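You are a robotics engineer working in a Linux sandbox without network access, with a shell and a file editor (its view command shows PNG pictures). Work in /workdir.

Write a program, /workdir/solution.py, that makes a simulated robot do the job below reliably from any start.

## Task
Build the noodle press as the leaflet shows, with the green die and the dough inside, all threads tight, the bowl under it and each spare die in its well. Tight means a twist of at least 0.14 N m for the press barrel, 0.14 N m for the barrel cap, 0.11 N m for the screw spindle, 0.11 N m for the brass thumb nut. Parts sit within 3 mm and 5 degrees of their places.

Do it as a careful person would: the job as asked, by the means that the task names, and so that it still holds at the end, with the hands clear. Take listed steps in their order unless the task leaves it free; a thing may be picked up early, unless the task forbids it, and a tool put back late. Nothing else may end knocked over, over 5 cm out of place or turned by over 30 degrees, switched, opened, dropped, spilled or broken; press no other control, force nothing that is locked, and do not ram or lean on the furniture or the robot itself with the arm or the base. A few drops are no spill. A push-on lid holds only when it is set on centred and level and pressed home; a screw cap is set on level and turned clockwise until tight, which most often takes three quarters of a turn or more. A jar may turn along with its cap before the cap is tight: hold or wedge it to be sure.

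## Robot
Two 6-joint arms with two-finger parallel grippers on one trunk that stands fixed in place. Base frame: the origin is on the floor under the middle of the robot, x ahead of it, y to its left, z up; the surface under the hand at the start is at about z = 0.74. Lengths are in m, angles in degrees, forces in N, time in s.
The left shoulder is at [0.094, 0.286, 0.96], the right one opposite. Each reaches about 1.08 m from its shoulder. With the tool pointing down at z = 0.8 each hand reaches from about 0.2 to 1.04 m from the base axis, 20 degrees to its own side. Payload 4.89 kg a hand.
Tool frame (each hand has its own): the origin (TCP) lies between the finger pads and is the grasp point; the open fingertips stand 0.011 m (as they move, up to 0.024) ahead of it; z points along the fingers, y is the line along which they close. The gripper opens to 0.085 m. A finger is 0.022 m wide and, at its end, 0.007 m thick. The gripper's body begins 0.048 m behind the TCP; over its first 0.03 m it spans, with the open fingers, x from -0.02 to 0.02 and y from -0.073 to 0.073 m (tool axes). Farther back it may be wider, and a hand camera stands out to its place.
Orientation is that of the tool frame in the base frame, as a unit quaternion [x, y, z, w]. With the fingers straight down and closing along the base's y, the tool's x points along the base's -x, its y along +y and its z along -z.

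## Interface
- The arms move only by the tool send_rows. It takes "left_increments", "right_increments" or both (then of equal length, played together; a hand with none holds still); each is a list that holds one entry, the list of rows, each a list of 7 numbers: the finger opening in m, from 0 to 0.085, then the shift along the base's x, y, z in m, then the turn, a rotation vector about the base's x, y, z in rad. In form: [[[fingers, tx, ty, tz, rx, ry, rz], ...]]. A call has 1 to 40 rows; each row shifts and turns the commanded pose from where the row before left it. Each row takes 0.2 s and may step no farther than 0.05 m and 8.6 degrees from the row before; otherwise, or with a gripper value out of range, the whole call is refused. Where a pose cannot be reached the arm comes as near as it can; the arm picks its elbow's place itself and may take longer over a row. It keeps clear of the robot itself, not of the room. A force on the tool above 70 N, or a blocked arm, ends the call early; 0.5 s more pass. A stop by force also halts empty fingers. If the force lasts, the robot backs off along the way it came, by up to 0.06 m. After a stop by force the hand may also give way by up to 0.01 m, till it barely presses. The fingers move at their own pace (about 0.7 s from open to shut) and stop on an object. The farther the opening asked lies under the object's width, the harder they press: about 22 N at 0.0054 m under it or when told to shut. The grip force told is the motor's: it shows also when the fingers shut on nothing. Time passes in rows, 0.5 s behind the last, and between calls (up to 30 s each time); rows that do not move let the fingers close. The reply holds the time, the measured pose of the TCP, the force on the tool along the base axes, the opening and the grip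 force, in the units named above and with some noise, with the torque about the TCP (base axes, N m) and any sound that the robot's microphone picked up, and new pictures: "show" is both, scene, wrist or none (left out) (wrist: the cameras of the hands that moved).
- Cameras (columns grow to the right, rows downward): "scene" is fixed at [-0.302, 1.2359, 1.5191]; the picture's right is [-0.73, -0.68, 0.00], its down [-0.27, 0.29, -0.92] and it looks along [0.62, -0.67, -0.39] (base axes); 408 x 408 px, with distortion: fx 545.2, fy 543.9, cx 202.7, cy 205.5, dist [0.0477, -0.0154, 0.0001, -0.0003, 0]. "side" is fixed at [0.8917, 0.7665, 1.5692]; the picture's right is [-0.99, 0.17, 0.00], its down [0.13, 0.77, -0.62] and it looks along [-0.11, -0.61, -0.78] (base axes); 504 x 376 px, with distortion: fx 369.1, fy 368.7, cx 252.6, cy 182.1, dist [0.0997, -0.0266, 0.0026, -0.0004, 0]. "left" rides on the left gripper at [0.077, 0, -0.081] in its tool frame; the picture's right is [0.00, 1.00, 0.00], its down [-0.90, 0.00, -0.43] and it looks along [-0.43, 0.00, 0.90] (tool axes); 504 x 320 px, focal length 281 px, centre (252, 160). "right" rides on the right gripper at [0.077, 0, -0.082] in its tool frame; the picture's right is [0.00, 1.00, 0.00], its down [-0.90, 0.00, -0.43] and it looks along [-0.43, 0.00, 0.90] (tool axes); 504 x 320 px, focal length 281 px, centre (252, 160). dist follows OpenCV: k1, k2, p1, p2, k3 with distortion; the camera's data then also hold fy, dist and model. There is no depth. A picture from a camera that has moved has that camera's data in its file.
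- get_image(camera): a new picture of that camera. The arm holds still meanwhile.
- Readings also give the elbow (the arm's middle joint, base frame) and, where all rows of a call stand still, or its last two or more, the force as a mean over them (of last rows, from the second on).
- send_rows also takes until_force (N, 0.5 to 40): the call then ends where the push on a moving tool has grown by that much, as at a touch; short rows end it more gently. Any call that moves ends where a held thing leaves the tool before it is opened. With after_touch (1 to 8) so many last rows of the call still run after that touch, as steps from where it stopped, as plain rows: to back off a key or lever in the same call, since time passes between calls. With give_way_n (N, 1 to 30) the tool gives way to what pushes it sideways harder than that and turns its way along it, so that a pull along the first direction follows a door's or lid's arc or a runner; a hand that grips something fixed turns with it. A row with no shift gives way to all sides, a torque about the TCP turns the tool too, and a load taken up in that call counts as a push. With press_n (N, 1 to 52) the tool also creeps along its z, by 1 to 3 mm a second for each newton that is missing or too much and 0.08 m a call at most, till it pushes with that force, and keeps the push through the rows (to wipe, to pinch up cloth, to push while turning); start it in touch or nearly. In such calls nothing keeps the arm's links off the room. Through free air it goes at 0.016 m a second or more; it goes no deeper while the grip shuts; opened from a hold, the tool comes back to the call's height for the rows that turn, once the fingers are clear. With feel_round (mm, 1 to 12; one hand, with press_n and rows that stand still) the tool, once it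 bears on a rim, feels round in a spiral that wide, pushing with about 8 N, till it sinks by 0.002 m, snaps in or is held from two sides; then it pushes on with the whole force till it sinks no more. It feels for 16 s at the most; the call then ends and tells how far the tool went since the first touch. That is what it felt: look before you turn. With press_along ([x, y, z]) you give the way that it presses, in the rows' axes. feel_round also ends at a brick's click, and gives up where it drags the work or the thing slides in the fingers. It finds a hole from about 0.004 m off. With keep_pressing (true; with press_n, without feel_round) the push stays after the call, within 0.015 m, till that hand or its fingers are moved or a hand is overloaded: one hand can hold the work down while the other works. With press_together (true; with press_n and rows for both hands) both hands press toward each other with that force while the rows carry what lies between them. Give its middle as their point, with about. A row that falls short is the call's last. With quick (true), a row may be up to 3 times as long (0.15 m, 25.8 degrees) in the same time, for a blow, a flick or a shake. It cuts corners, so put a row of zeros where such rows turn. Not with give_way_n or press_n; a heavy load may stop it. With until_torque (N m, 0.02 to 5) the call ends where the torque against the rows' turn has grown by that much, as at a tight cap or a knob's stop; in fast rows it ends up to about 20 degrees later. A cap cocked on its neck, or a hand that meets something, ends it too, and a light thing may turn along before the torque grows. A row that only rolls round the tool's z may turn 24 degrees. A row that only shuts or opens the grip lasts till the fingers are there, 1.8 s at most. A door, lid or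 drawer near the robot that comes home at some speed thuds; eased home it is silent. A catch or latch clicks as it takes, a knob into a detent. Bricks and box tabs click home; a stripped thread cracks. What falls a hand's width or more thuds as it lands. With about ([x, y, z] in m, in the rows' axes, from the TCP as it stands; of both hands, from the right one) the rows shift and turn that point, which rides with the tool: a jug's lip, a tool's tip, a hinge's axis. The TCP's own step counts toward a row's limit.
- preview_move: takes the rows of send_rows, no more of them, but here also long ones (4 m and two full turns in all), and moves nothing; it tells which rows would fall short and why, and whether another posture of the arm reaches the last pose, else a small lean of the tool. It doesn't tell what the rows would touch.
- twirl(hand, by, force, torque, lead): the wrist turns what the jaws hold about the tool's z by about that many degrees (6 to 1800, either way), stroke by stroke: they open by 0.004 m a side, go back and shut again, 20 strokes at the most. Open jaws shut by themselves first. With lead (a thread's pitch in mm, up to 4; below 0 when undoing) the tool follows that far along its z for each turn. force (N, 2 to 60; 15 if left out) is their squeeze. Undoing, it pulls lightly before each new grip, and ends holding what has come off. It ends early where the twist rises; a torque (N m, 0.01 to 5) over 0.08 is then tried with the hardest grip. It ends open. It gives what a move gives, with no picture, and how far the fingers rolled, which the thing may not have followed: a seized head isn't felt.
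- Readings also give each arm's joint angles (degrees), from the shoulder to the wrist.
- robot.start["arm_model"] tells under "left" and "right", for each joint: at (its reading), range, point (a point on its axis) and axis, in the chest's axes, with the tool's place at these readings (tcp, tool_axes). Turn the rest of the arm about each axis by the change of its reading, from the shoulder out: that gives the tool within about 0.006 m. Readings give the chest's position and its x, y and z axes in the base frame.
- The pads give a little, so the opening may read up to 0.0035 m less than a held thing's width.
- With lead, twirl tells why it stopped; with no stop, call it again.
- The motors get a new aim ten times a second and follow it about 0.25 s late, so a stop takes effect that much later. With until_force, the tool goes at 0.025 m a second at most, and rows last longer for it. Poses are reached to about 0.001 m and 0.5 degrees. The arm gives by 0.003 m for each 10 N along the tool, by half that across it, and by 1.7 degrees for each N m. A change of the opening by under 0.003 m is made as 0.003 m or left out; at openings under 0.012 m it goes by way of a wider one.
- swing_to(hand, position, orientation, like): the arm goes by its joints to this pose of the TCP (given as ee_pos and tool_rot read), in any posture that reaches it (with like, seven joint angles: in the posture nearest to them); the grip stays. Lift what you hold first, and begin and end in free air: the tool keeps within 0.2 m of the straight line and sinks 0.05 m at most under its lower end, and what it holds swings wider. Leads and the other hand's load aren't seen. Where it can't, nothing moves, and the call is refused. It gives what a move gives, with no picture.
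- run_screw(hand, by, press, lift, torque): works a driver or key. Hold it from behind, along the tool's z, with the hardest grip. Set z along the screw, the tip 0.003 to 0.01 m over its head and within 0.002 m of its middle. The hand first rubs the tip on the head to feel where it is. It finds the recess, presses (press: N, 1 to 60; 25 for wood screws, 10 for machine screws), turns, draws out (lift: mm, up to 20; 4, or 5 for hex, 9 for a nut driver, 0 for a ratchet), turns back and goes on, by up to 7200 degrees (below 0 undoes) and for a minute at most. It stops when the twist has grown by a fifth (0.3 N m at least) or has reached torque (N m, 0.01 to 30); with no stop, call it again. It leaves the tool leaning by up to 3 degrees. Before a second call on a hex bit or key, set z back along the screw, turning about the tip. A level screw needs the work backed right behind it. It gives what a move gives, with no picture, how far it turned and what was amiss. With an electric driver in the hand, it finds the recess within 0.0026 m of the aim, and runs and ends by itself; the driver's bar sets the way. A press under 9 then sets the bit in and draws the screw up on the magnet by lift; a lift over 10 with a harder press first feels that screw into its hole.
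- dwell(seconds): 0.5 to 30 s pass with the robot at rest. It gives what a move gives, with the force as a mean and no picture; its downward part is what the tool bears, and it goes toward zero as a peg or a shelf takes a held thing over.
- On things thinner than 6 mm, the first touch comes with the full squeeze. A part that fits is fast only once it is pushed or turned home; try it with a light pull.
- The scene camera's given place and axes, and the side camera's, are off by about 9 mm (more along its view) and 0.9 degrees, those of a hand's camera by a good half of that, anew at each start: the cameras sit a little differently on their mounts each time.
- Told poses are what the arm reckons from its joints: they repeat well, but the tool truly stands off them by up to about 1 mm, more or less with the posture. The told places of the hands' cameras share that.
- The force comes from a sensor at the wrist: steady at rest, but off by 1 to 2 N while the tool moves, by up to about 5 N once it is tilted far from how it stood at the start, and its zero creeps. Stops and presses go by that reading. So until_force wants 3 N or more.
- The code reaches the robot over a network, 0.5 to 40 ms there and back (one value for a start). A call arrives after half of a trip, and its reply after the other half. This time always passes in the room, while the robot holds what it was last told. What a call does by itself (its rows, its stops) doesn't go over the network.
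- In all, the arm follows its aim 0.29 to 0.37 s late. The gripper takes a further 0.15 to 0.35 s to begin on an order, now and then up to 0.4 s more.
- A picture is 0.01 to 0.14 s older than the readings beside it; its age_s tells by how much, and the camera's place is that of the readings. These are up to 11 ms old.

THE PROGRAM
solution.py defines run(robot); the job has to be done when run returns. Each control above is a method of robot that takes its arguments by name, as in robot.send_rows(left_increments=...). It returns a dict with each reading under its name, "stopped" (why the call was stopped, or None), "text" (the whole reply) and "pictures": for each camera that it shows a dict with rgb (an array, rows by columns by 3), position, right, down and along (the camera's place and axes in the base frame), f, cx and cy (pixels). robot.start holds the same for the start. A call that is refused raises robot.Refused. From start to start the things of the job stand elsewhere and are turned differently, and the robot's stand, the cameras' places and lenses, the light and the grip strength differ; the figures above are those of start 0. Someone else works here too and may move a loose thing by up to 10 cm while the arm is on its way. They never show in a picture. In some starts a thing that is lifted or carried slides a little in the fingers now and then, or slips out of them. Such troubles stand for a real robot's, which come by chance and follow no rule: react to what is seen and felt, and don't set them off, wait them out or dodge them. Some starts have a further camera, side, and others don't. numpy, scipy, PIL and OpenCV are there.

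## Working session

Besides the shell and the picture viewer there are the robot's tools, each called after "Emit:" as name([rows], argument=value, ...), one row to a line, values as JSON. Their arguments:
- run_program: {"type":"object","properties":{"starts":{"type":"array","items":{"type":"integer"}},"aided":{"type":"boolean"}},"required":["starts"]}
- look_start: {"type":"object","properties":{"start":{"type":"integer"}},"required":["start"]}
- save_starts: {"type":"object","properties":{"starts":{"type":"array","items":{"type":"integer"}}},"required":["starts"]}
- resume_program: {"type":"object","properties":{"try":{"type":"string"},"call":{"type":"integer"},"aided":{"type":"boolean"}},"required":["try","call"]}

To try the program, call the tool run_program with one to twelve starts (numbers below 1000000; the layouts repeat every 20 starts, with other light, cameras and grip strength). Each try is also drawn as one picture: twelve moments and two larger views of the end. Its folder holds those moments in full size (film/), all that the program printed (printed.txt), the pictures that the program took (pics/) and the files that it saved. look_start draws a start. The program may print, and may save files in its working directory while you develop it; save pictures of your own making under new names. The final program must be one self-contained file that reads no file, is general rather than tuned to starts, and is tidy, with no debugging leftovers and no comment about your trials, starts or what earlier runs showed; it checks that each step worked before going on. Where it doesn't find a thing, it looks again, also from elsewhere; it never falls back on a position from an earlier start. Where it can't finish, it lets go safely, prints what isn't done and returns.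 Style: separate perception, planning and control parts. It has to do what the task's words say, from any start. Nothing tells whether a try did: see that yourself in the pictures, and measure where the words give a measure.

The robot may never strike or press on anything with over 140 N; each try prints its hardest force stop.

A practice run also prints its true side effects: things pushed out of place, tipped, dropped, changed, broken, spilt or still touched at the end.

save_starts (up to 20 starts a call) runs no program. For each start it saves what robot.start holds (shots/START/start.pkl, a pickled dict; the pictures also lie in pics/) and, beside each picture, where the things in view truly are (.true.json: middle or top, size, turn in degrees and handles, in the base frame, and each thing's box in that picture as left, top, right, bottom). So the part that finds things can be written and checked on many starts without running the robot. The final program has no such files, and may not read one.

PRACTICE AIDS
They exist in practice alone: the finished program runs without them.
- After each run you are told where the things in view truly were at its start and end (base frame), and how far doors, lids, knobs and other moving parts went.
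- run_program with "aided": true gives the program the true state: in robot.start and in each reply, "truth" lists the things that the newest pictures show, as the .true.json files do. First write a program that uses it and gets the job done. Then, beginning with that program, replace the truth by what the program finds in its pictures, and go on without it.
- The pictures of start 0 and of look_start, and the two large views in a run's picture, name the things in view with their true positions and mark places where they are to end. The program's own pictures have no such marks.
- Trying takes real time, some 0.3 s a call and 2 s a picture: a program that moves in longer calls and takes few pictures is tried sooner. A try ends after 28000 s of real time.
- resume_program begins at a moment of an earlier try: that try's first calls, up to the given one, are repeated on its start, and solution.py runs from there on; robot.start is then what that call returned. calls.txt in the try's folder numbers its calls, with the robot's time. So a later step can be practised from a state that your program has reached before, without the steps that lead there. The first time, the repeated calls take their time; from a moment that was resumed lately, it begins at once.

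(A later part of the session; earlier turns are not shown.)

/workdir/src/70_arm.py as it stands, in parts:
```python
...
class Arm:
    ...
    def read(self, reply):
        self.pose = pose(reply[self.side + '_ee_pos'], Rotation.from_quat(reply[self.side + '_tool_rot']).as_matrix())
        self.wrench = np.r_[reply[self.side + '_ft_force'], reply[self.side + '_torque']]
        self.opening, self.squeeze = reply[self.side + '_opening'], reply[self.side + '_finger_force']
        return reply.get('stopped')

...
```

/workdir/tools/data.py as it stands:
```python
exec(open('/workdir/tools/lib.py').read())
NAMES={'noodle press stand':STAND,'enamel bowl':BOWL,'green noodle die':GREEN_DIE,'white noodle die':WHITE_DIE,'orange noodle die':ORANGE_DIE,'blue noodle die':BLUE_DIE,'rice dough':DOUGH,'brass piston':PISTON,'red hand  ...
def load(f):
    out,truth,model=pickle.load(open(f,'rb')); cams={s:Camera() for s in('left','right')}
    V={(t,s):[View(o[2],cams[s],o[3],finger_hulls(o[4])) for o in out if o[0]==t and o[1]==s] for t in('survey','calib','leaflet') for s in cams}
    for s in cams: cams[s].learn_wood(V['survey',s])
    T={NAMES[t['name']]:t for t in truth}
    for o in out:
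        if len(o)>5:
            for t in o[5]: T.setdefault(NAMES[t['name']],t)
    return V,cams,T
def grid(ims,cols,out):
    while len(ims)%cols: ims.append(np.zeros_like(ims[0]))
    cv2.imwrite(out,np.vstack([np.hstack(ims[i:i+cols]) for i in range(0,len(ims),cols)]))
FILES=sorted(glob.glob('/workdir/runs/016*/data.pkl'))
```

```bash
cd /workdir; sed -n 459,516p runs/053_start238/log.txt | cut -c1-230; echo ...; sed -n 725,800p runs/053_start238/log.txt | cut -c1-200; cat tools/pics.py
```

```text
[238] >> do dough t=687
[239] send_rows left {} 15 [617.4 144.7 110.3] F [0.4 0.1 0.2] open 45.6 0.1 
[239]    miss [0.1 0.3 0.2] 0.3° n1
[240] pic left
[240]    locate dough sup 0.83 seen 1.00 moved [-1.   0.2  0. ] 0.0° err[-0.6 -0.4 -0.1] tilt 0/0
[240] >> take dough  t=691
[241] send_rows left {} 6 [616.5 143.9  80. ] F [-0.3 -0.2  0.4] open 45.6 0.0 
[241]    miss [ 0.1 -0.7 -0.1] 0.4° n1
[242] send_rows left {'until_force': 5.0} 10 [616.6 144.8  50.6] F [-0.2  0.4  0.3] open 45.6 0.1 
[243] send_rows left {} 5 [616.6 144.8  50.7] F [-0.5  0.3  0.5] open 37.7 0.1 
[244] send_rows left {} 5 [616.6 144.8  50.7] F [-0.2  0.4  0.4] open 34.0 0.7 
[245] send_rows left {} 1 [616.6 144.8  50.7] F [-0.4  0.4  0.5] open 34.0 0.9 
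[246] send_rows left {} 1 [616.6 144.8  50.7] F [-0.3  0.4  0.6] open 34.0 0.3 
[247] send_rows left {} 1 [616.6 144.8  50.7] F [-0.4  0.2  0.3] open 34.0 0.8 
[248] send_rows left {} 1 [616.6 144.8  50.7] F [-0.4  0.4  0.6] open 34.0 0.4 
[249] send_rows left {} 1 [616.6 144.8  50.7] F [-0.4  0.3  0. ] open 34.0 0.4 
[250] pic left
[251] send_rows left {'until_force': 7.0} 7 [616.  144.9  69.9] F [-0.2  0.2 -1.6] open 34.0 0.6 
[251] >> hover_over  t=701
[252] send_rows left {} 23 [ 758.5 -104.5  254.2] F [-0.3  0.5  0.4] open 33.6 0.1 
[252]    miss [-0.3  0.3  0.5] 0.3° n1
[253] send_rows left {'until_force': 8.0} 2 [ 759.1 -104.5  244.3] F [ 0.5 -0.2 -0.5] open 33.6 0.1 
[254] send_rows left {} 2 [ 758.9 -104.5  244.1] F [ 0.8 -0.4 -0.4] open 33.6 0.1 
[254]    miss [ 0.1  0.3 -0.6] 0.3° n1
[255] pic left
[255]    locate stand sup 0.70 seen 0.58 moved [ 0.4  0.1 -0. ] 0.3° err[-0.7 -0.7 -0. ] tilt 0/0
[255]    imprint None L0 -0.07
[255] PRINT Trouble: the dough left the fingers
[255] >> recover  t=707
[256] pic left
[256]    imprint None L0 -0.07
[257] send_rows left {} 5 [ 758.9 -104.5  244.2] F [ 0.7 -0.2 -0.6] open 45.6 0.0 
[257] >> do dough t=709
[257] >> find dough t=709
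[257] >> sees_home dough t=709
[258] pic left
[258]    locate stand sup 0.67 seen 0.62 moved [ 0.1  0.  -0. ] 0.0° err[-0.6 -0.7 -0. ] tilt 0/0
[258]    locate dough sup 0.22 seen 0.48 moved [ 1.   0.  12.8] 0.0° err[ -3.7   2.3 -48.2] tilt 0/47
[259] send_rows left {} 16 [775.3 -74.6 264.3] F [-1.1  1.5  0.2] open 45.6 0.1 
[259]    miss [-0.2 -0.3  0.6] 0.3° n1
[260] pic left
[260]    locate stand sup 0.64 seen 0.57 moved [ 0.1 -0.2  0. ] 0.0° err[-0.5 -0.9 -0. ] tilt 0/0
[260]    locate thumb nut sup 0.71 seen 1.00 moved [ 0.4  0.7 -0. ] 0.0° err[-1.2  0.2  0.2] tilt 0/0
[260]    locate dough sup 0.22 seen 1.00 moved [-1.2  1.2 -9.7] 0.0° err[ -5.8   3.3 -70.7] tilt 0/47
[261] send_rows left {} 9 [758.4 -69.9 263. ] F [-1.5  0.9  0.9] open 45.6 0.0 
[261]    miss [ 0.2  0.5 -0.7] 0.4° n1
[262] pic left
[262]    locate stand sup 0.66 seen 0.61 moved [ 0.1 -0.   0. ] 0.0° err[-0.4 -0.9 -0. ] tilt 0/0
[262]    locate thumb nut sup 0.70 seen 1.00 moved [ 0.1  0.3 -0. ] 0.0° err[-1.5 -0.1  0.2] tilt 0/0
[262]    locate dough sup 0.16 seen 1.00 moved [-0.9  0.8  1.4] 0.0° err[ -5.4   2.9 -59.6] tilt 0/47
[263] send_rows left {} 39 [ 730.4 -123.2  263.7] F [ 0.6 -0.6  0.8] open 45.6 0.1 
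[263]    miss [ 0.2 -0.1 -0. ] 0.4° n1
[264] pic left
[264]    locate stand sup 0.66 seen 0.67 moved [ 0.  -0.1  0. ] 0.0° err[-0.4 -1.  -0. ] tilt 0/0
[264]    locate dough sup 0.29 seen 1.00 moved [ -1.1   1.1 -11.3] 0.0° err[ -5.5   3.  -72.3] tilt 0/47
[265] send_rows left {} 26 [649.6 135.9 254.1] F [ 0.4 -0.1 -0.2] open 45.6 0.0 
[265]    miss [-0.2 -0.5  0.4] 0.3° n1
[266] pic left
...
[371] pic right
[372] send_rows right {} 10 [ 770.9 -342.1  246.1] F [-0.1 -0.6 -0.7] open 53.2 0.1 
[372]    miss [ 0.3 -0.7  0. ] 0.2° n1
[373] pic right
[373]    search dough score 0.03 [467.3 536.9 740. ] err[-296.7  643.9 -170. ] tilt 0/47
[373]    search dough score 0.00 
[374] send_rows right {} 32 [453.2 -99.6 202. ] F [ 0.6 -0.2 -0.2] open 53.2 0.1 
[374]    miss [-0.2  0.4  0.2] 0.2° n1
[375] pic right
[376] send_rows right {} 11 [ 453.1 -420.2  202.3] F [ 0.9  0.4 -0.7] open 53.2 0.0 
[376]    miss [-0.3 -0.2  0.5] 0.2° n1
[377] pic right
[378] send_rows right {} 9 [ 713.4 -419.5  200.7] F [ 0.2  0.  -0.6] open 53.2 0.0 
[378]    miss [-0.   0.5 -1.1] 0.3° n1
[379] pic right
[380] send_rows right {} 16 [ 713.3 -110.7  202.3] F [ 1.2 -0.4 -0.3] open 53.2 0.1 
[380]    miss [-0.1 -0.7  0.5] 0.3° n1
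[381] pic right
[382] send_rows right {} 32 [ 846.8 -123.   196.2] F [-0.2  0.  -0.4] open 53.2 0.0 
[382]    miss [0.8 0.1 0.1] 0.2° n1
[383] pic right
[384] send_rows right {} 16 [ 839.3 -407.7  196.1] F [ 0.  -1.  -0.4] open 53.2 0.0 
[384]    miss [-0.4  0.   0. ] 0.1° n1
[385] pic right
[386] send_rows right {} 27 [ 349.9 -549.5  299.8] F [ 0.8 -0.2 -0.5] open 53.2 0.0 
[386]    miss [-0.1  0.5 -0.2] 0.3° n1
[387] send_rows left {} 14 [453.6  99.9 201.7] F [ 0.   0.6 -0.1] open 45.6 0.1 
[387]    miss [ 0.2 -0.1 -0.1] 0.3° n1
[388] pic left
[389] send_rows left {} 11 [453.2 420.2 202.2] F [ 0.5  0.2 -0.4] open 45.6 0.1 
[389]    miss [-0.2  0.2  0.4] 0.3° n1
[390] pic left
[391] send_rows left {} 9 [713.7 420.1 201.5] F [ 0.   0.8 -0.5] open 45.6 0.1 
[391]    miss [ 0.3  0.1 -0.3] 0.4° n1
[392] pic left
[393] send_rows left {} 10 [713.1 109.9 202.4] F [0.2 0.6 0.1] open 45.6 0.0 
[393]    miss [-0.3 -0.1  0.6] 0.3° n1
[394] pic left
[395] send_rows left {} 26 [846.5 123.4 195.8] F [-0.7 -0.1  0.1] open 45.6 0.0 
[395]    miss [ 0.5  0.3 -0.3] 0.2° n1
[396] pic left
[397] send_rows left {} 10 [838.9 407.5 195.7] F [-0.6  0.3  0.2] open 45.6 0.1 
[397]    miss [-0.8 -0.2 -0.4] 0.2° n1
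[398] pic left
[398]    search dough score 0.02 [1023.2  -51.3  740. ] err[-109.8  -85.3    4. ] tilt 0/90
[398]    search dough score 0.00 
[398] >> sees_home dough t=926
[399] pic left
[399]    locate stand sup 0.00 seen 0.00 moved [0. 0. 0.] 0.0° err[-0.7 -1.1  0. ] tilt 0/0
[399]    locate saucer sup 0.90 seen 1.00 moved [-0.7 -1.1 -0. ] 0.0° err[-1.6 -2.1  0.3] tilt 0/0
[399]    locate piston sup 0.76 seen 0.75 moved [-0.2 -0.1  0. ] 0.0° err[-1.1 -1.6  0.4] tilt 0/0
[399] >> find stand t=928
[400] send_rows left {} 24 [774.6 -39.4 254.3] F [-0.5  0.9 -0.8] open 45.6 0.0 
[400]    miss [ 0.2 -0.2  0.6] 0.4° n1
[401] pic left
[401]    search stand score 0.72 [759.5 -69.7 739.9] err[-0.5 -0.7 -0.1] tilt 0/0
[402] send_rows left {} 4 [775.8 -74.3 264. ] F [-1.1  1.1 -0.4] open 45.6 0.0 
[402]    miss [ 0.2 -0.1  0.3] 0.3° n1
[403] pic left
[403]    locate stand sup 0.72 seen 0.57 moved [-0.   0.1  0. ] 0.0° err[-0.5 -0.5  0. ] tilt 0/0
[403]    locate thumb nut sup 0.71 seen 1.00 moved [ 0.2  0.4 -0. ] 0.0° err[-1.3 -0.1  0.2] tilt 0/0
[403]    locate dough sup 0.87 seen 1.00 moved [-0.   0.1 -9.7] 0.0° err[-373.7 -138.4  103.3] tilt 0/90
[403] >> sees_home dough t=936
[404] pic left
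[404]    locate stand sup 0.72 seen 0.57 moved [0.1 0.  0. ] 0.0° err[-0.5 -0.5  0. ] tilt 0/0
[404]    locate thumb nut sup 0.69 seen 1.00 moved [ 0.3  0.5 -0. ] 0.0° err[-1.3  0.   0.2] tilt 0/0
[404]    locate dough sup 0.88 seen 1.00 moved [-0.1  0.  -7.9] 0.0° err[-373.7 -138.5  105.1] tilt 0/90
[404] >> do piston t=937
[405] send_rows left {} 22 [929.7 149.1  98.4] F [ 0.1 -0.1  1.3] open 25.6 0.1 
[405]    miss [ 0.3 -0.6 -0.8] 0.4° n1
[406] pic left
[406]    locate piston sup 0.84 seen 1.00 moved [ 0.7  0.7 -0. ] 0.0° err[-0.3 -0.8  0.4] tilt 0/0
[406] >> take piston  t=958
[407] send_rows left {} 5 [937.3 148.9  70.9] F [0.6 0.4 0.7] open 25.6 0.0 
[407]    miss [-0.3  0.5  0.7] 0.4° n1
[408] send_rows left {'until_force': 5.0} 10 [944.9 146.5  40.8] F [0.6 0.4 1.3] open 25.6 0.1 
# usage: pics.py RUNDIR call call ... -> view/a.png (crops of the program's pictures at those calls)
import sys,glob,os,cv2,numpy as np
d=sys.argv[1]; calls=[int(l.split()[0]) for l in open(d+'/calls.txt') if 'get_image' in l]
files=[f for f in sorted(glob.glob(d+'/pics/*.png'),key=lambda f:int(os.path.basename(f).split('_')[0])) if not os.path.basename(f).startswith('000')]
F=dict(zip(calls,files)); ims=[]
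for c in map(int,sys.argv[2:]):
    im=cv2.imread(F[c]); cv2.putText(im,str(c),(4,16),0,.6,(0,0,255),2); ims.append(im)
while len(ims)%3: ims.append(np.zeros_like(ims[0]))
cv2.imwrite('/workdir/view/a.png',np.vstack([np.hstack(ims[i:i+3]) for i in range(0,len(ims),3)]))
```

```bash
cd /workdir; python3 tools/pics.py runs/053_start238 255 258 260 262 264 381 394 403 404; python3 - <<'E'
exec(open('/workdir/tools/rec.py').read())
E
cat tools/rec.py; cat dev/trace.py | head -120
```

```text
exec(open('/workdir/tools/data.py').read())
import os
THINGS={t.name:t for t in NAMES.values()}
def records(d):
    R=pickle.load(open(d+'/rec.pkl','rb'))
    files=[f for f in sorted(glob.glob(d+'/pics/*.png'),key=lambda f:int(os.path.basename(f).split('_')[0])) if not os.path.basename(f).startswith('000')]
    for r,f in zip(R,files): r['file']=f
    return R
def view_of(r,extra=()):
    cam=Camera(); cam.mount=r['mount']; cam.wood=r['wood']; cam.calibrated=True
    rgb=cv2.imread(r['file'])[...,::-1]; t=r['told']
    return View(dict(rgb=rgb,right=t[:3,0],down=t[:3,1],along=t[:3,2],position=t[:3,3],f=r['f'],cx=r['c'][0]+.5,cy=r['c'][1]+.5),cam,r['tool'],finger_hulls(r['opening'])+list(extra))
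def scene_of(r):
    s=Scene(.74); s.places={THINGS[n]:p for n,p in r['places'].items()}; s.mounted=[THINGS[n] for n in r['mounted']]; return s
def draw(r,items=(),box=None,scale=2,view=None,label=''):
    v=view or view_of(r); im=cv2.resize(cv2.imread(r['file']),None,fx=scale,fy=scale,interpolation=cv2.INTER_CUBIC); s=scene_of(r)
    for thing,place,col in items:
        o=Outline(v,thing,place,s)
        for p in v.project(apply(place,o.points)): cv2.circle(im,tuple(np.round((p+.5)*scale-.5).astype(int).tolist()),1,col,-1)
    if box: im=im[box[1]*scale:box[3]*scale,box[0]*scale:box[2]*scale].copy()
    cv2.putText(im,f"{r['call']} {label}",(4,14),0,.5,(0,0,255),1)
    return im
def at(R,call): return next(r for r in R if r['call']==call)
# ---- dev tracing (aided runs): logs to log.txt, pickles views ----
import pickle, time, traceback, functools
LOG=open('log.txt','w'); TRUTH={}; REC=[]; T0=time.time(); CALLS=[0]
NAMES={'noodle press stand':STAND,'enamel bowl':BOWL,'green noodle die':GREEN_DIE,'white noodle die':WHITE_DIE,'orange noodle die':ORANGE_DIE,'blue noodle die':BLUE_DIE,'rice dough':DOUGH,'brass piston':PISTON,'red hand wheel':WHEEL,'press barrel':BARREL,'barrel cap':CAP,'screw spindle':SPINDLE,'brass thumb nut':NUT,'green saucer':SAUCER,'spindle holder':HOLDER,'leaflet':LEAFLET}
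np.set_printoptions(precision=1,suppress=True,linewidth=200)
def log(*a): print(f'[{CALLS[0]}]',*a,file=LOG,flush=True)
_print=print
def print(*a,**k):
    if 'file' not in k:
        log('PRINT',*a)
        if str(a[0]).startswith('   '): return
    _print(*a,**k)
def terr(thing,place):
    t=TRUTH.get(thing)
    if t is None or thing is LEAFLET: return ''
    e=(apply(place,[0,0,thing.height/2])-t['centre'])*1e3
    return f"err{e} tilt {angle_between(place[:3,2],UP):.0f}/{t['tilt']}"
class Spy:
    def __init__(s,r): s.r=r; s.start=r.start; s.Refused=r.Refused
    def __getattr__(s,n):
        def f(**k):
            CALLS[0]+=1; r=getattr(s.r,n)(**k)
            if n=='get_image':
                TRUTH.clear(); TRUTH.update({NAMES[t['name']]:t for t in r.get('truth',[])}); log('pic',k['camera'])
            else:
                side='left' if 'left_increments' in k or k.get('hand')=='left' else 'right'
                o={a:b for a,b in k.items() if 'incre' not in a}
                extra=[l[:160] for l in r['text'].split('\n') if l and not l.startswith(('left','right','chest','clock','truth','stopped'))]
                log(n,side,o,len(k.get(side+'_increments',[[]])[0]),np.array(r[side+'_ee_pos'])*1e3-[0,0,740],'F',np.array(r[side+'_ft_force']),*(['T',r[side+'_torque'][2]] if 'press_n' in k else []),'open',round(r[side+'_opening']*1e3,1),r[side+'_finger_force'],(r['stopped'] or '')[:150],*extra)
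            return r
        return f
_locate=locate; DEPTH=[0]
def locate(views,thing,guess,scene,leeway):
    s=_locate(views,thing,guess,scene,leeway)
    if not DEPTH[0]: log(f'   locate {thing.name} sup {s.support:.2f} seen {s.seen:.2f} moved {(thing.middle(s.place)-thing.middle(guess))*1e3} {np.degrees(np.linalg.norm(rotation_between(guess,s.place))):.1f}°',terr(thing,s.place))
    return s
def quiet(f,show):
    def g(*a,**k):
        DEPTH[0]+=1
        try: r=f(*a,**k)
        finally: DEPTH[0]-=1
        log('  ',f.__name__,show(a,r)); return r
    return g
def showfind(th,f): return f'{th.name} score {f.score:.2f} '+(f'{f.place[:3,3]*1e3} {terr(th,f.place)}' if f.place is not None else '')
search=quiet(search,lambda a,r:showfind(a[1],max(r)))
examine=quiet(examine,lambda a,r:showfind(a[1],r))
calibrate=quiet(calibrate,lambda a,r:f'{np.array(r[1])*100} {a[0].mount[:3,3]*1e3}')
find_leaflet=quiet(find_leaflet,lambda a,r:f'{r.score:.2f}')
_slide=Imprint.slide
def slide(self,view):
    r=_slide(self,view); log('   imprint',r,f'L0 {self.pattern@self.sample(view,0):.2f}'); return r
Imprint.slide=slide
def traced(cls,name):
    f=getattr(cls,name)
    def g(self,*a,**k):
        log('>>',name,*[getattr(x,'name',None) or getattr(getattr(x,'thing',None),'name','') for x in a],f't={time.time()-T0:.0f}')
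        return f(self,*a,**k)
    setattr(cls,name,g)
for n in('take','hover_over','put_down','let_go','recover','make_room'): traced(Carrier,n)
traced(Job,'do'); traced(Lookout,'find'); traced(Lookout,'sees_home')
_follow=Arm.follow
def follow(self,poses,within=2*MM):
    c=CALLS[0]; _follow(self,poses,within); e=(self.pose-poses[-1])[:3,3]*1e3
    log('   miss',e,f'{np.degrees(np.linalg.norm(rotation_between(self.pose,poses[-1]))):.1f}° n{CALLS[0]-c}')
Arm.follow=follow
_picture=Arm.picture
def picture(arm,**k):
    v=_picture(arm,**k); sc=arm.space.scene
    REC.append(dict(call=CALLS[0],side=arm.side,told=v.told,f=v.focal,c=v.centre,tool=v.tool,opening=arm.opening,mount=arm.camera.mount,wood=arm.camera.wood,places={t.name:p for t,p in sc.places.items()},mounted=[t.name for t in sc.mounted],load=arm.load and (arm.load.thing.name,arm.load.in_hand),truth={t.name:d for t,d in TRUTH.items()},top=sc.top if len(REC)==30 else None,calibrated=arm.camera.calibrated))
    return v
Arm.picture=picture
_build=Job.build
def build(self):
    try: _build(self)
    except Mishap: raise
    except Exception: log(traceback.format_exc()); _print(traceback.format_exc()[-700:]); raise
Job.build=build
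_run=run
def run(robot):
    try: _run(Spy(robot))
    except Exception: log(traceback.format_exc()); _print(traceback.format_exc()[-700:])
    pickle.dump(REC,open('rec.pkl','wb')); _print('calls',CALLS[0],'s',round(time.time()-T0))
```

View /workdir/view/a.png

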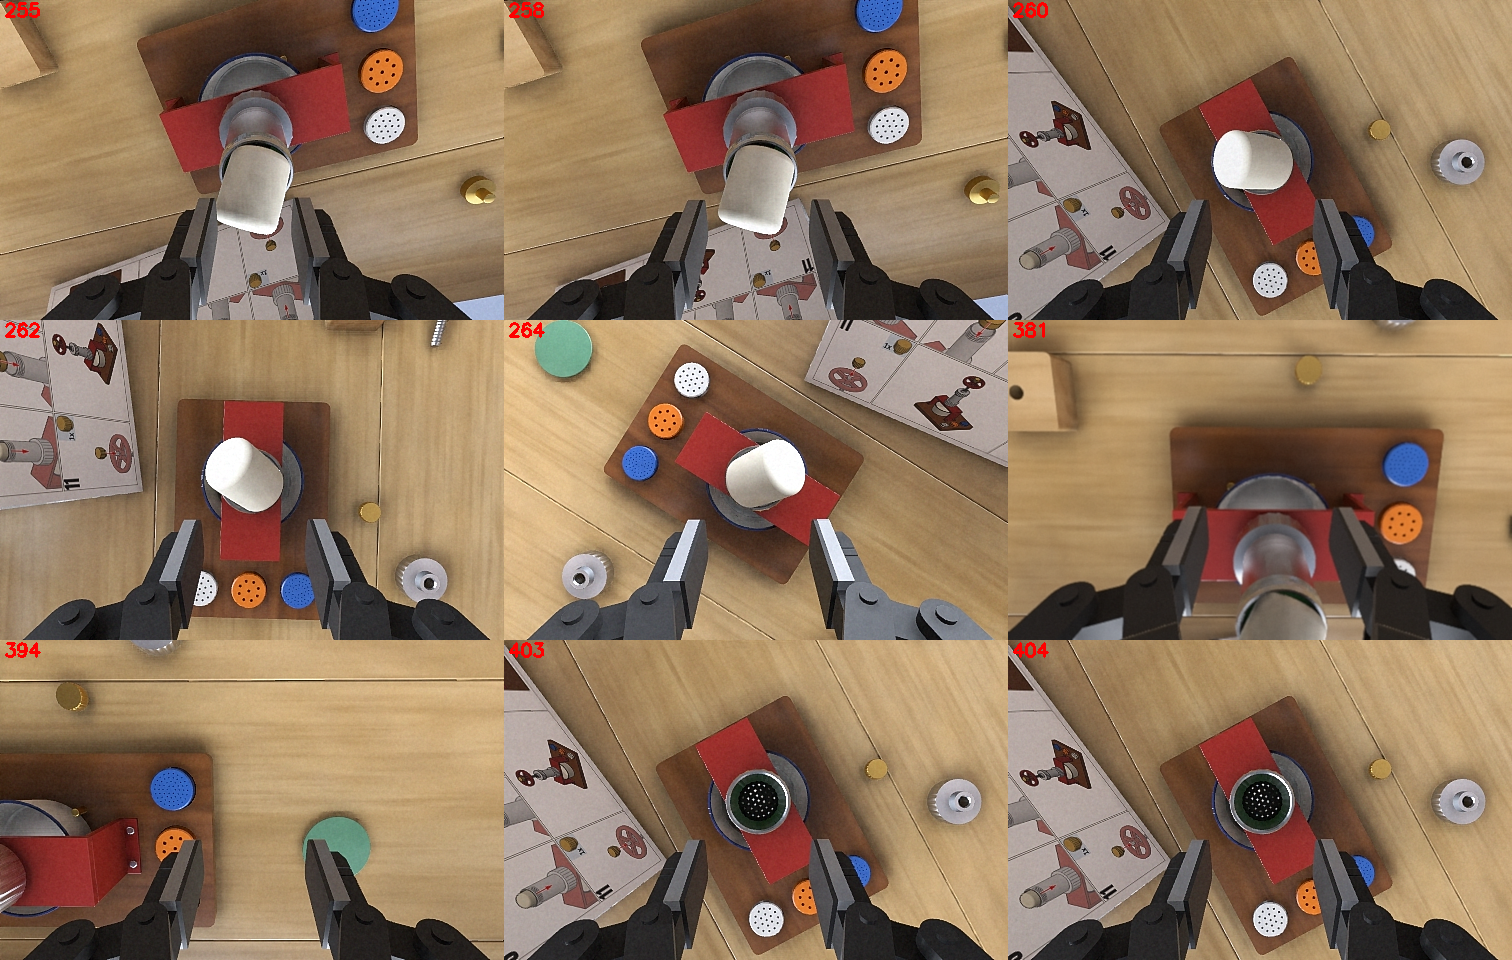

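```bash
cd /workdir; cat src/25_catalogue.py src/30_view.py
```

```text
# ----------------------------------------------------------------------------
# The catalogue: the things on the table, each in a frame with its foot at z = 0
# ----------------------------------------------------------------------------
@dataclass(eq=False)
class Thing:
    name: str
    shape: Shape
    colours: tuple
    period: float = 0.0     # the turn about z that brings it onto itself; 0 for a round thing
    width: float = 0.0      # between the fingers
    tips: float = 0.0       # height of the fingertips' ends when it is held from above
    waists: tuple = ()      # the width and the height, in millimetres, of each band that the fingers can take
    lying: tuple = ()       # tilt of its axis and height of its origin when it lies on its side
    flips: bool = False     # whether it can also rest upside down, and differs then
    steepest: float = 180   # the greatest tilt in which it is looked for
    soft: bool = False      # whether a firm grip would spoil it
    mark: Shape = None      # the part that shows its colours, where that is not the whole

    def __post_init__(self):
        self.mark = self.mark or self.shape

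    @property
    def height(self):
        return self.shape.corners[:, 2].max()

    @property
    def postures(self):
        return ('upright',) + ('lying',) * bool(self.lying) + ('flipped',) * self.flips

    def middle(self, place):
        return apply(place, self.shape.middle)


def die(name, colour):
    shape = Shape([Turned([(0, 0), (21, 0), (21, 11), (20, 12), (0, 12)])],
                  [Circle(20.6, 11.4), Circle(20.7, 0.6, 0.4), Flank((21, 1), (21, 11))])
    return Thing(name, shape, (colour,), width=42 * MM, tips=6 * MM, waists=((42, 9),), lying=(90, 21 * MM),
                 steepest=90)


def spoke_edges(angle):
    return [Line(turn('z', angle) @ [15, side, 9.5], turn('z', angle) @ [35, side, 9.5], 0.6) for side in (-3.6, 3.6)]


COLLAR_AT = (-35, 0)
HOLDER_FLOOR = 5 * MM
WELLS_AT = {'orange die': (98, 0), 'blue die': (98, 60), 'white die': (98, -60)}

STAND = Thing('stand', Shape(
    [Block((-135, -95, 0), (135, 95, 20)), Block((-115, -30, 80), (45, 30, 86)),
     Block((-115, -30, 20), (-109, 30, 80)), Block((39, -30, 20), (45, 30, 80)),
     Turned([(18, 86), (24.3, 86), (24.3, 100), (21.5, 100), (21.5, 97), (18, 97)], COLLAR_AT),
     Block((-77.5, 36, 20), (-70.5, 43, 34)), Block((0.5, 36, 20), (7.5, 43, 34))],
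    [*rectangle((-135, -95), (135, 95), 20, corner=12), *rectangle((-115, -30), (45, 30), 86),
     Circle(24.3, 100, at=COLLAR_AT), Circle(18, 97, 0.5, COLLAR_AT),
     *(Circle(22, 20, 0.7, at) for at in WELLS_AT.values())]), ('brown', 'red', 'orange'), period=360)
LEAFLET = Thing('leaflet', Shape(
    [Block((-210, 0, 0), (210, 3, 304), turn('x', -29.2)), Block((-210, 0, 0), (210, 193, 3)),
     Block((-210, 187, -32), (210, 190, 236), turn('x', 9.6))],
    [Line((-205, 0, 1), (0, 0, 1)), Line((0, 0, 1), (205, 0, 1)), Line((-205, 148, 265), (205, 148, 265), 0.3),
     *(Line((x, 2, 4), (x, 100, 179)) for x in (-210, 210))]), ('pale',), period=360)
HOLDER = Thing('spindle holder', Shape(
    [Block((-35, -35, 0), (35, 35, 30))],
    [*rectangle((-35, -35), (35, 35), 30, 0.5, corner=6), Circle(6.8, 30, 2.0)]), ('dark',), period=90,
    mark=Shape([Turned([(0, 28), (6.5, 28), (6.5, 30), (0, 30)])]))
SAUCER = Thing('saucer', Shape([Turned([(0, 0), (37.5, 0), (37.5, 6), (0, 6)])], [Circle(37.5, 4)]), ('mint',))

GREEN_DIE, ORANGE_DIE = die('green die', 'green'), die('orange die', 'orange')
BLUE_DIE, WHITE_DIE = die('blue die', 'blue'), die('white die', 'pale')
BOWL = Thing('bowl', Shape(
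    [Turned([(0, 0), (47.6, 0), (55.5, 43), (54, 44), (52.6, 43), (45.5, 3), (0, 3)])],
    [Circle(55.5, 42.4), Circle(52.7, 43), Circle(47.6, 0.6, 0.3), Flank((48.5, 3), (54.5, 39), 0.5)]),
    ('pale',), width=4 * MM, steepest=30)
BARREL = Thing('barrel', Shape(
    [Turned([(26, 0), (29.8, 0), (29.8, 24), (21.8, 24), (21.8, 92), (18.7, 92), (18.7, 20), (26, 20)])],
    [Circle(29.2, 0), Circle(29.3, 24), Circle(26.2, 0, 0.5), Circle(18.6, 91.6), Circle(21.7, 91.7),
     Flank((29.8, 1), (29.8, 23)), Flank((21.8, 26), (21.8, 90), 1.5)]),
    ('pale',), width=44 * MM, tips=62 * MM, waists=((44, 50),), lying=(96.8, 32.4 * MM), flips=True)
DOUGH = Thing('dough', Shape(
    [Turned([(0, 0), (14, 0), (17.2, 4), (17.2, 38), (14, 42), (0, 42)])],
    [Brow(16.2, 40.3, 1.5), Circle(16.2, 1.7, 0.4), Flank((17.2, 5), (17.2, 37))]),
    ('pale',), width=34.5 * MM, tips=27 * MM, waists=((34.5, 24),), lying=(90, 17.2 * MM), steepest=90, soft=True)
PISTON = Thing('piston', Shape(
    [Turned([(0, 0), (18.4, 0), (18.4, 12), (7, 12), (7, 28), (0, 28)])],
    [Circle(18.3, 11.7), Circle(6.6, 27.7), Circle(18.3, 0.4, 0.4), Flank((18.3, 1), (18.3, 11)),
     Flank((7, 13), (7, 27))]),
    ('brass',), width=14 * MM, tips=17 * MM, waists=((14, 23), (36.8, 7)), lying=(90, 18.4 * MM))
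CAP = Thing('cap', Shape(
    [Turned([(24, 0), (28.8, 0), (28.8, 18), (12.1, 18), (12.1, 28), (7.8, 28), (6, 26), (6, 14), (24, 14)])],
    [Circle(28.4, 17.9), Circle(12.1, 27.9), Circle(6, 26.5), Circle(28.5, 0.3, 0.3), Circle(24, 0, 0.5),
     Flank((28.7, 1), (28.7, 17)), Flank((12.1, 19), (12.1, 27), 0.5)]),
    ('pale',), width=57.5 * MM, tips=4 * MM, waists=((57.5, 12),), lying=(90, 28.8 * MM), flips=True)
SPINDLE = Thing('spindle', Shape(
    [Turned([(0, 0), (5.4, 0), (5.4, 54), (13.8, 54), (13.8, 66.5), (6.5, 66.5), (6.5, 78), (3.8, 78), (3.8, 92),
             (0, 92)])],
    [Circle(13.2, 54.2), Circle(13.2, 66.4), Circle(4.5, 0.3), Circle(2.5, 91.6, 0.5), Flank((5.2, 3), (5.2, 52)),
     Flank((13.6, 55), (13.6, 65.5), 2.0), Flank((3.8, 80), (3.8, 90))]),
    ('pale',), width=27.5 * MM, tips=53 * MM, waists=((27.5, 60),), lying=(82, 5.5 * MM))
WHEEL = Thing('wheel', Shape(
    [Turned([(36.5, 0), (45, 0), (45, 9), (43, 12), (38.5, 12), (36.5, 9)]),
     Turned([(0, 0), (13.2, 0), (13.2, 12), (0, 12)]),
     Block((-37, -3.5, 2), (37, 3.5, 9.5)), Block((-3.5, -37, 2), (3.5, 37, 9.5))],
    [Circle(45, 8.5, 0.6), Circle(13.2, 11.8), *rectangle((-5.8, -5.8), (5.8, 5.8), 11.8, 2.0),
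     *(edge for angle in range(0, 360, 90) for edge in spoke_edges(angle))]),
    ('red',), period=90, width=32.5 * MM, tips=2 * MM, steepest=30)
NUT = Thing('thumb nut', Shape(
    [Turned([(0, 0), (8.2, 0), (8.2, 6), (12.9, 6), (12.9, 17), (12, 18), (0, 18)])],
    [Circle(12.3, 17.5), Circle(12.7, 6, 0.6), Circle(8.2, 0, 0.3), Flank((12.8, 7), (12.8, 17))]),
    ('brass',), width=25.5 * MM, tips=7 * MM, waists=((25.5, 13), (25.5, 7.5)), lying=(90, 12.9 * MM), flips=True)

SPARE_DIES = (ORANGE_DIE, BLUE_DIE, WHITE_DIE)
LIE_AT_FIRST = (BARREL, SPINDLE)
LOOSE_THINGS = (BOWL, WHEEL, SAUCER, BARREL, CAP, GREEN_DIE, *SPARE_DIES, DOUGH, SPINDLE, PISTON, NUT, HOLDER)

FULLY_OPEN = 0.085
CAMERA_AT = np.array([0.077, 0.0, -0.081])
CAMERA_ALONG = unit([-0.43, 0.0, 0.90])


def fingertip_reach(opening):
    """How far the fingertips stand ahead of the TCP: the fingers swing on links as they close."""
    return float(np.sqrt(0.057 ** 2 - (opening / 2 - 0.0053) ** 2) - 0.0325)


def finger_pieces(opening):
    """A finger's pad, its back and its links: half their width along x and their outline in y and z, in millimetres."""
    half, tip = opening / 2 / MM, fingertip_reach(opening) / MM
    knuckle = (62 + half * 0.2, -64 - half * 0.5)
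    return [(11, [(half, tip), (half + 7, tip), (half + 7, tip - 38), (half, tip - 38)]),
            (8, [(half + 7, tip - 2), (half + 13, tip - 9), (half + 14, tip - 38), (half + 7, tip - 38)]),
            (19, [(half + 2, tip - 39), (half + 28, tip - 42), (half + 28, tip - 54), (half + 2, tip - 52)]),
            (19, [(half + 2, tip - 45), (half + 14, tip - 45), (20, -84), (6, -84)]),
            (14, [(half + 18, tip - 50), (half + 30, tip - 45), knuckle, (knuckle[0] - 12, knuckle[1] - 8)])]


def finger_hulls(opening):
    """Convex pieces of both fingers in the tool frame, as corner points."""
    return [np.array([(x, side * y, z) for x in (-depth, depth) for y, z in outline]) * MM
            for side in (-1, 1) for depth, outline in finger_pieces(opening)]


# ----------------------------------------------------------------------------
# Perception: pictures of the hands' cameras
# ----------------------------------------------------------------------------
# Hues are (log red/green, log green/blue), counted from the hue of the table top.
HUES = {'wood': [(0.0, 0.0), (0.03, 0.08), (-0.03, -0.08), (0.07, 0.02)],
        'pale': [(-0.17, -0.32), (-0.11, -0.22), (-0.22, -0.45)],
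        'brass': [(0.02, 0.28), (0.08, 0.5), (0.17, 0.7), (-0.08, 0.3)],
        'orange': [(0.35, 0.2), (0.45, 0.45), (0.6, 0.7)],
        'brown': [(0.2, -0.1), (0.25, 0.1), (0.14, -0.2)],
        'red': [(0.5, -0.25), (0.75, -0.25), (1.0, -0.2)],
        'green': [(-0.75, 0.1), (-0.5, 0.05)],
        'mint': [(-0.55, -0.15), (-0.42, -0.2)],
        'blue': [(-0.75, -0.92), (-0.5, -0.8)]}


def paint(mask, polygon):
    hull = cv2.convexHull(np.round(np.clip(polygon, -3000, 3000) * 4).astype(np.int32))
    cv2.fillConvexPoly(mask, hull, 1, shift=2)


def grown(mask, pixels):
    return cv2.dilate(mask, cv2.getStructuringElement(cv2.MORPH_ELLIPSE, (2 * pixels + 1,) * 2))


class Camera:
    """A hand's camera: how it really sits on its mount, and the hue in which it shows the table."""

    def __init__(self):
        self.mount = np.eye(4)
        self.calibrated = False
        self.wood = np.zeros(2)

    def learn_wood(self, views):
        hues = np.vstack([view.hues[::4, ::4][view.image[::4, ::4, 1] > 60] for view in views])
        self.wood = np.median(hues[(hues[:, 0] > 0.04) & (hues[:, 0] < 0.4) & (hues[:, 1] > 0.18)], axis=0)


class View:
    """One picture, with the place of the camera that took it."""
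    DIRECTIONS = 8

    def __init__(self, picture, camera, tool, hand):
        axes = np.column_stack([picture['right'], picture['down'], picture['along']])
        self.told = pose(picture['position'], Rotation.from_matrix(axes).as_matrix())
        self.focal, self.centre = picture['f'], np.array([picture['cx'], picture['cy']]) - 0.5
        self.image = cv2.GaussianBlur(picture['rgb'].astype(np.float32), (0, 0), 0.6)
        self.size = np.array(self.image.shape[1::-1])
        self.camera, self.tool = camera, tool
        self.hand = hand        # convex pieces, in the tool frame, of what blocks the view
        self.hand_masks = {}

    @property
    def pose(self):
        return self.told @ self.camera.mount

    @property
    def eye(self):
        return self.pose[:3, 3]

    def pixels(self, local):
        return local[..., :2] / np.maximum(local[..., 2:], 0.01) * self.focal + self.centre

    def project(self, points):
        return self.pixels(apply(inverse(self.pose), points))

    def normals(self, points, tangents):
        along = unit(self.project(points + 0.1 * MM * tangents) - self.project(points))
        return along[:, ::-1] * [-1, 1]

    def silhouette(self, hulls, place):
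        mask = np.zeros(self.image.shape[:2], np.uint8)
        for hull in hulls:
            local = apply(inverse(self.pose) @ place, hull)
            if (local[:, 2] > 0.01).sum() > 2:
                paint(mask, self.pixels(local))
        return mask

    @property
    def free(self):
        """The pixels that neither the hand nor the picture's border spoil."""
        margin = 3 if self.camera.calibrated else 16
        if margin not in self.hand_masks:
            mask = 1 - grown(self.silhouette(self.hand, self.tool), margin)
            mask[:2], mask[-2:], mask[:, :2], mask[:, -2:] = 0, 0, 0, 0
            self.hand_masks[margin] = mask
        return self.hand_masks[margin]

    def cells(self, pixels):
        column, row = np.moveaxis(np.clip(np.round(pixels), 0, self.size - 1).astype(int), -1, 0)
        return row, column

    def shows(self, points):
        return self.free[self.cells(self.project(points))] > 0

    @cached_property
    def steepness(self):
        """For every pixel, the cosine of the angle between its ray and straight down."""
        rays = (lattice(*map(np.arange, self.size[::-1]))[:, ::-1] - self.centre) / self.focal
        downward = unit(np.c_[rays, np.ones(len(rays))]) @ self.told[:3, :3].T @ -UP
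        return downward.reshape(self.size[::-1]).astype(np.float32)

    @cached_property
    def hues(self):
        logs = np.log(self.image + 6)
        return logs[..., :2] - logs[..., 1:]

    @cached_property
    def shares(self):
        """For each colour, how well every pixel fits it, from 0 to 255."""
        hues = self.hues - self.camera.wood.astype(np.float32)
        misfits = np.array([np.min([np.hypot(hues[..., 0] - u, 0.8 * (hues[..., 1] - v)) for u, v in samples], axis=0)
                            for samples in HUES.values()])
        odds = np.exp((misfits.min(axis=0) - misfits) / 0.025)
        shares = dict(zip(HUES, (255 * odds / odds.sum(axis=0)).astype(np.uint8)))
        brightness = self.image.sum(axis=2)
        darkness = 1 - brightness / (cv2.medianBlur((brightness / 3).astype(np.uint8), 31) * 3.0 + 1)
        shares['dark'] = (255 * np.clip((darkness - 0.35) / 0.2, 0, 1)).astype(np.uint8)
        return shares

    def share(self, colours):
        return sum(self.shares[colour] for colour in colours).astype(np.float32) / 255

    @cached_property
    def edge_maps(self):
        """For each direction of an edge's normal, how clearly such an edge passes by every pixel."""
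        dx, dy = (cv2.Sobel(self.image, cv2.CV_32F, *order, ksize=3) / 8 for order in ((1, 0), (0, 1)))
        angles = np.arange(self.DIRECTIONS) * np.pi / self.DIRECTIONS
        slopes = np.array([np.linalg.norm(dx * np.float32(np.cos(a)) + dy * np.float32(np.sin(a)), axis=2)
                           for a in angles])
        across = np.maximum(slopes - 1.2 * np.roll(slopes, self.DIRECTIONS // 2, axis=0), 0)
        return np.array([cv2.GaussianBlur(255 * layer / (layer + 8), (0, 0), 0.8) * self.free
                         for layer in across]).astype(np.uint8)


class Imprint:
    """The edges of a held thing as the hand's camera showed them when the fingers had shut on it."""
    REACH = 40

    def __init__(self, view, thing, place):
        self.rows, self.columns = np.nonzero(grown(view.silhouette(thing.shape.hulls, place), 2) & view.free)
        self.pattern = self.sample(view, 0)
        self.least_likeness = 0.28 if thing.soft else 0.1     # metal mirrors other things as it is turned

    def sample(self, view, shift):
        edges = view.edge_maps[:, np.clip(self.rows + shift, 0, view.size[1] - 1), self.columns].ravel()
        return unit(edges - edges.mean())

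    def slide(self, view):
        """By how many pixels the thing has slid since then, or None where the picture no longer shows it."""
        likeness = [self.pattern @ self.sample(view, shift) for shift in range(-self.REACH, self.REACH + 1)]
        return abs(int(np.argmax(likeness)) - self.REACH) if max(likeness) > self.least_likeness else None
```

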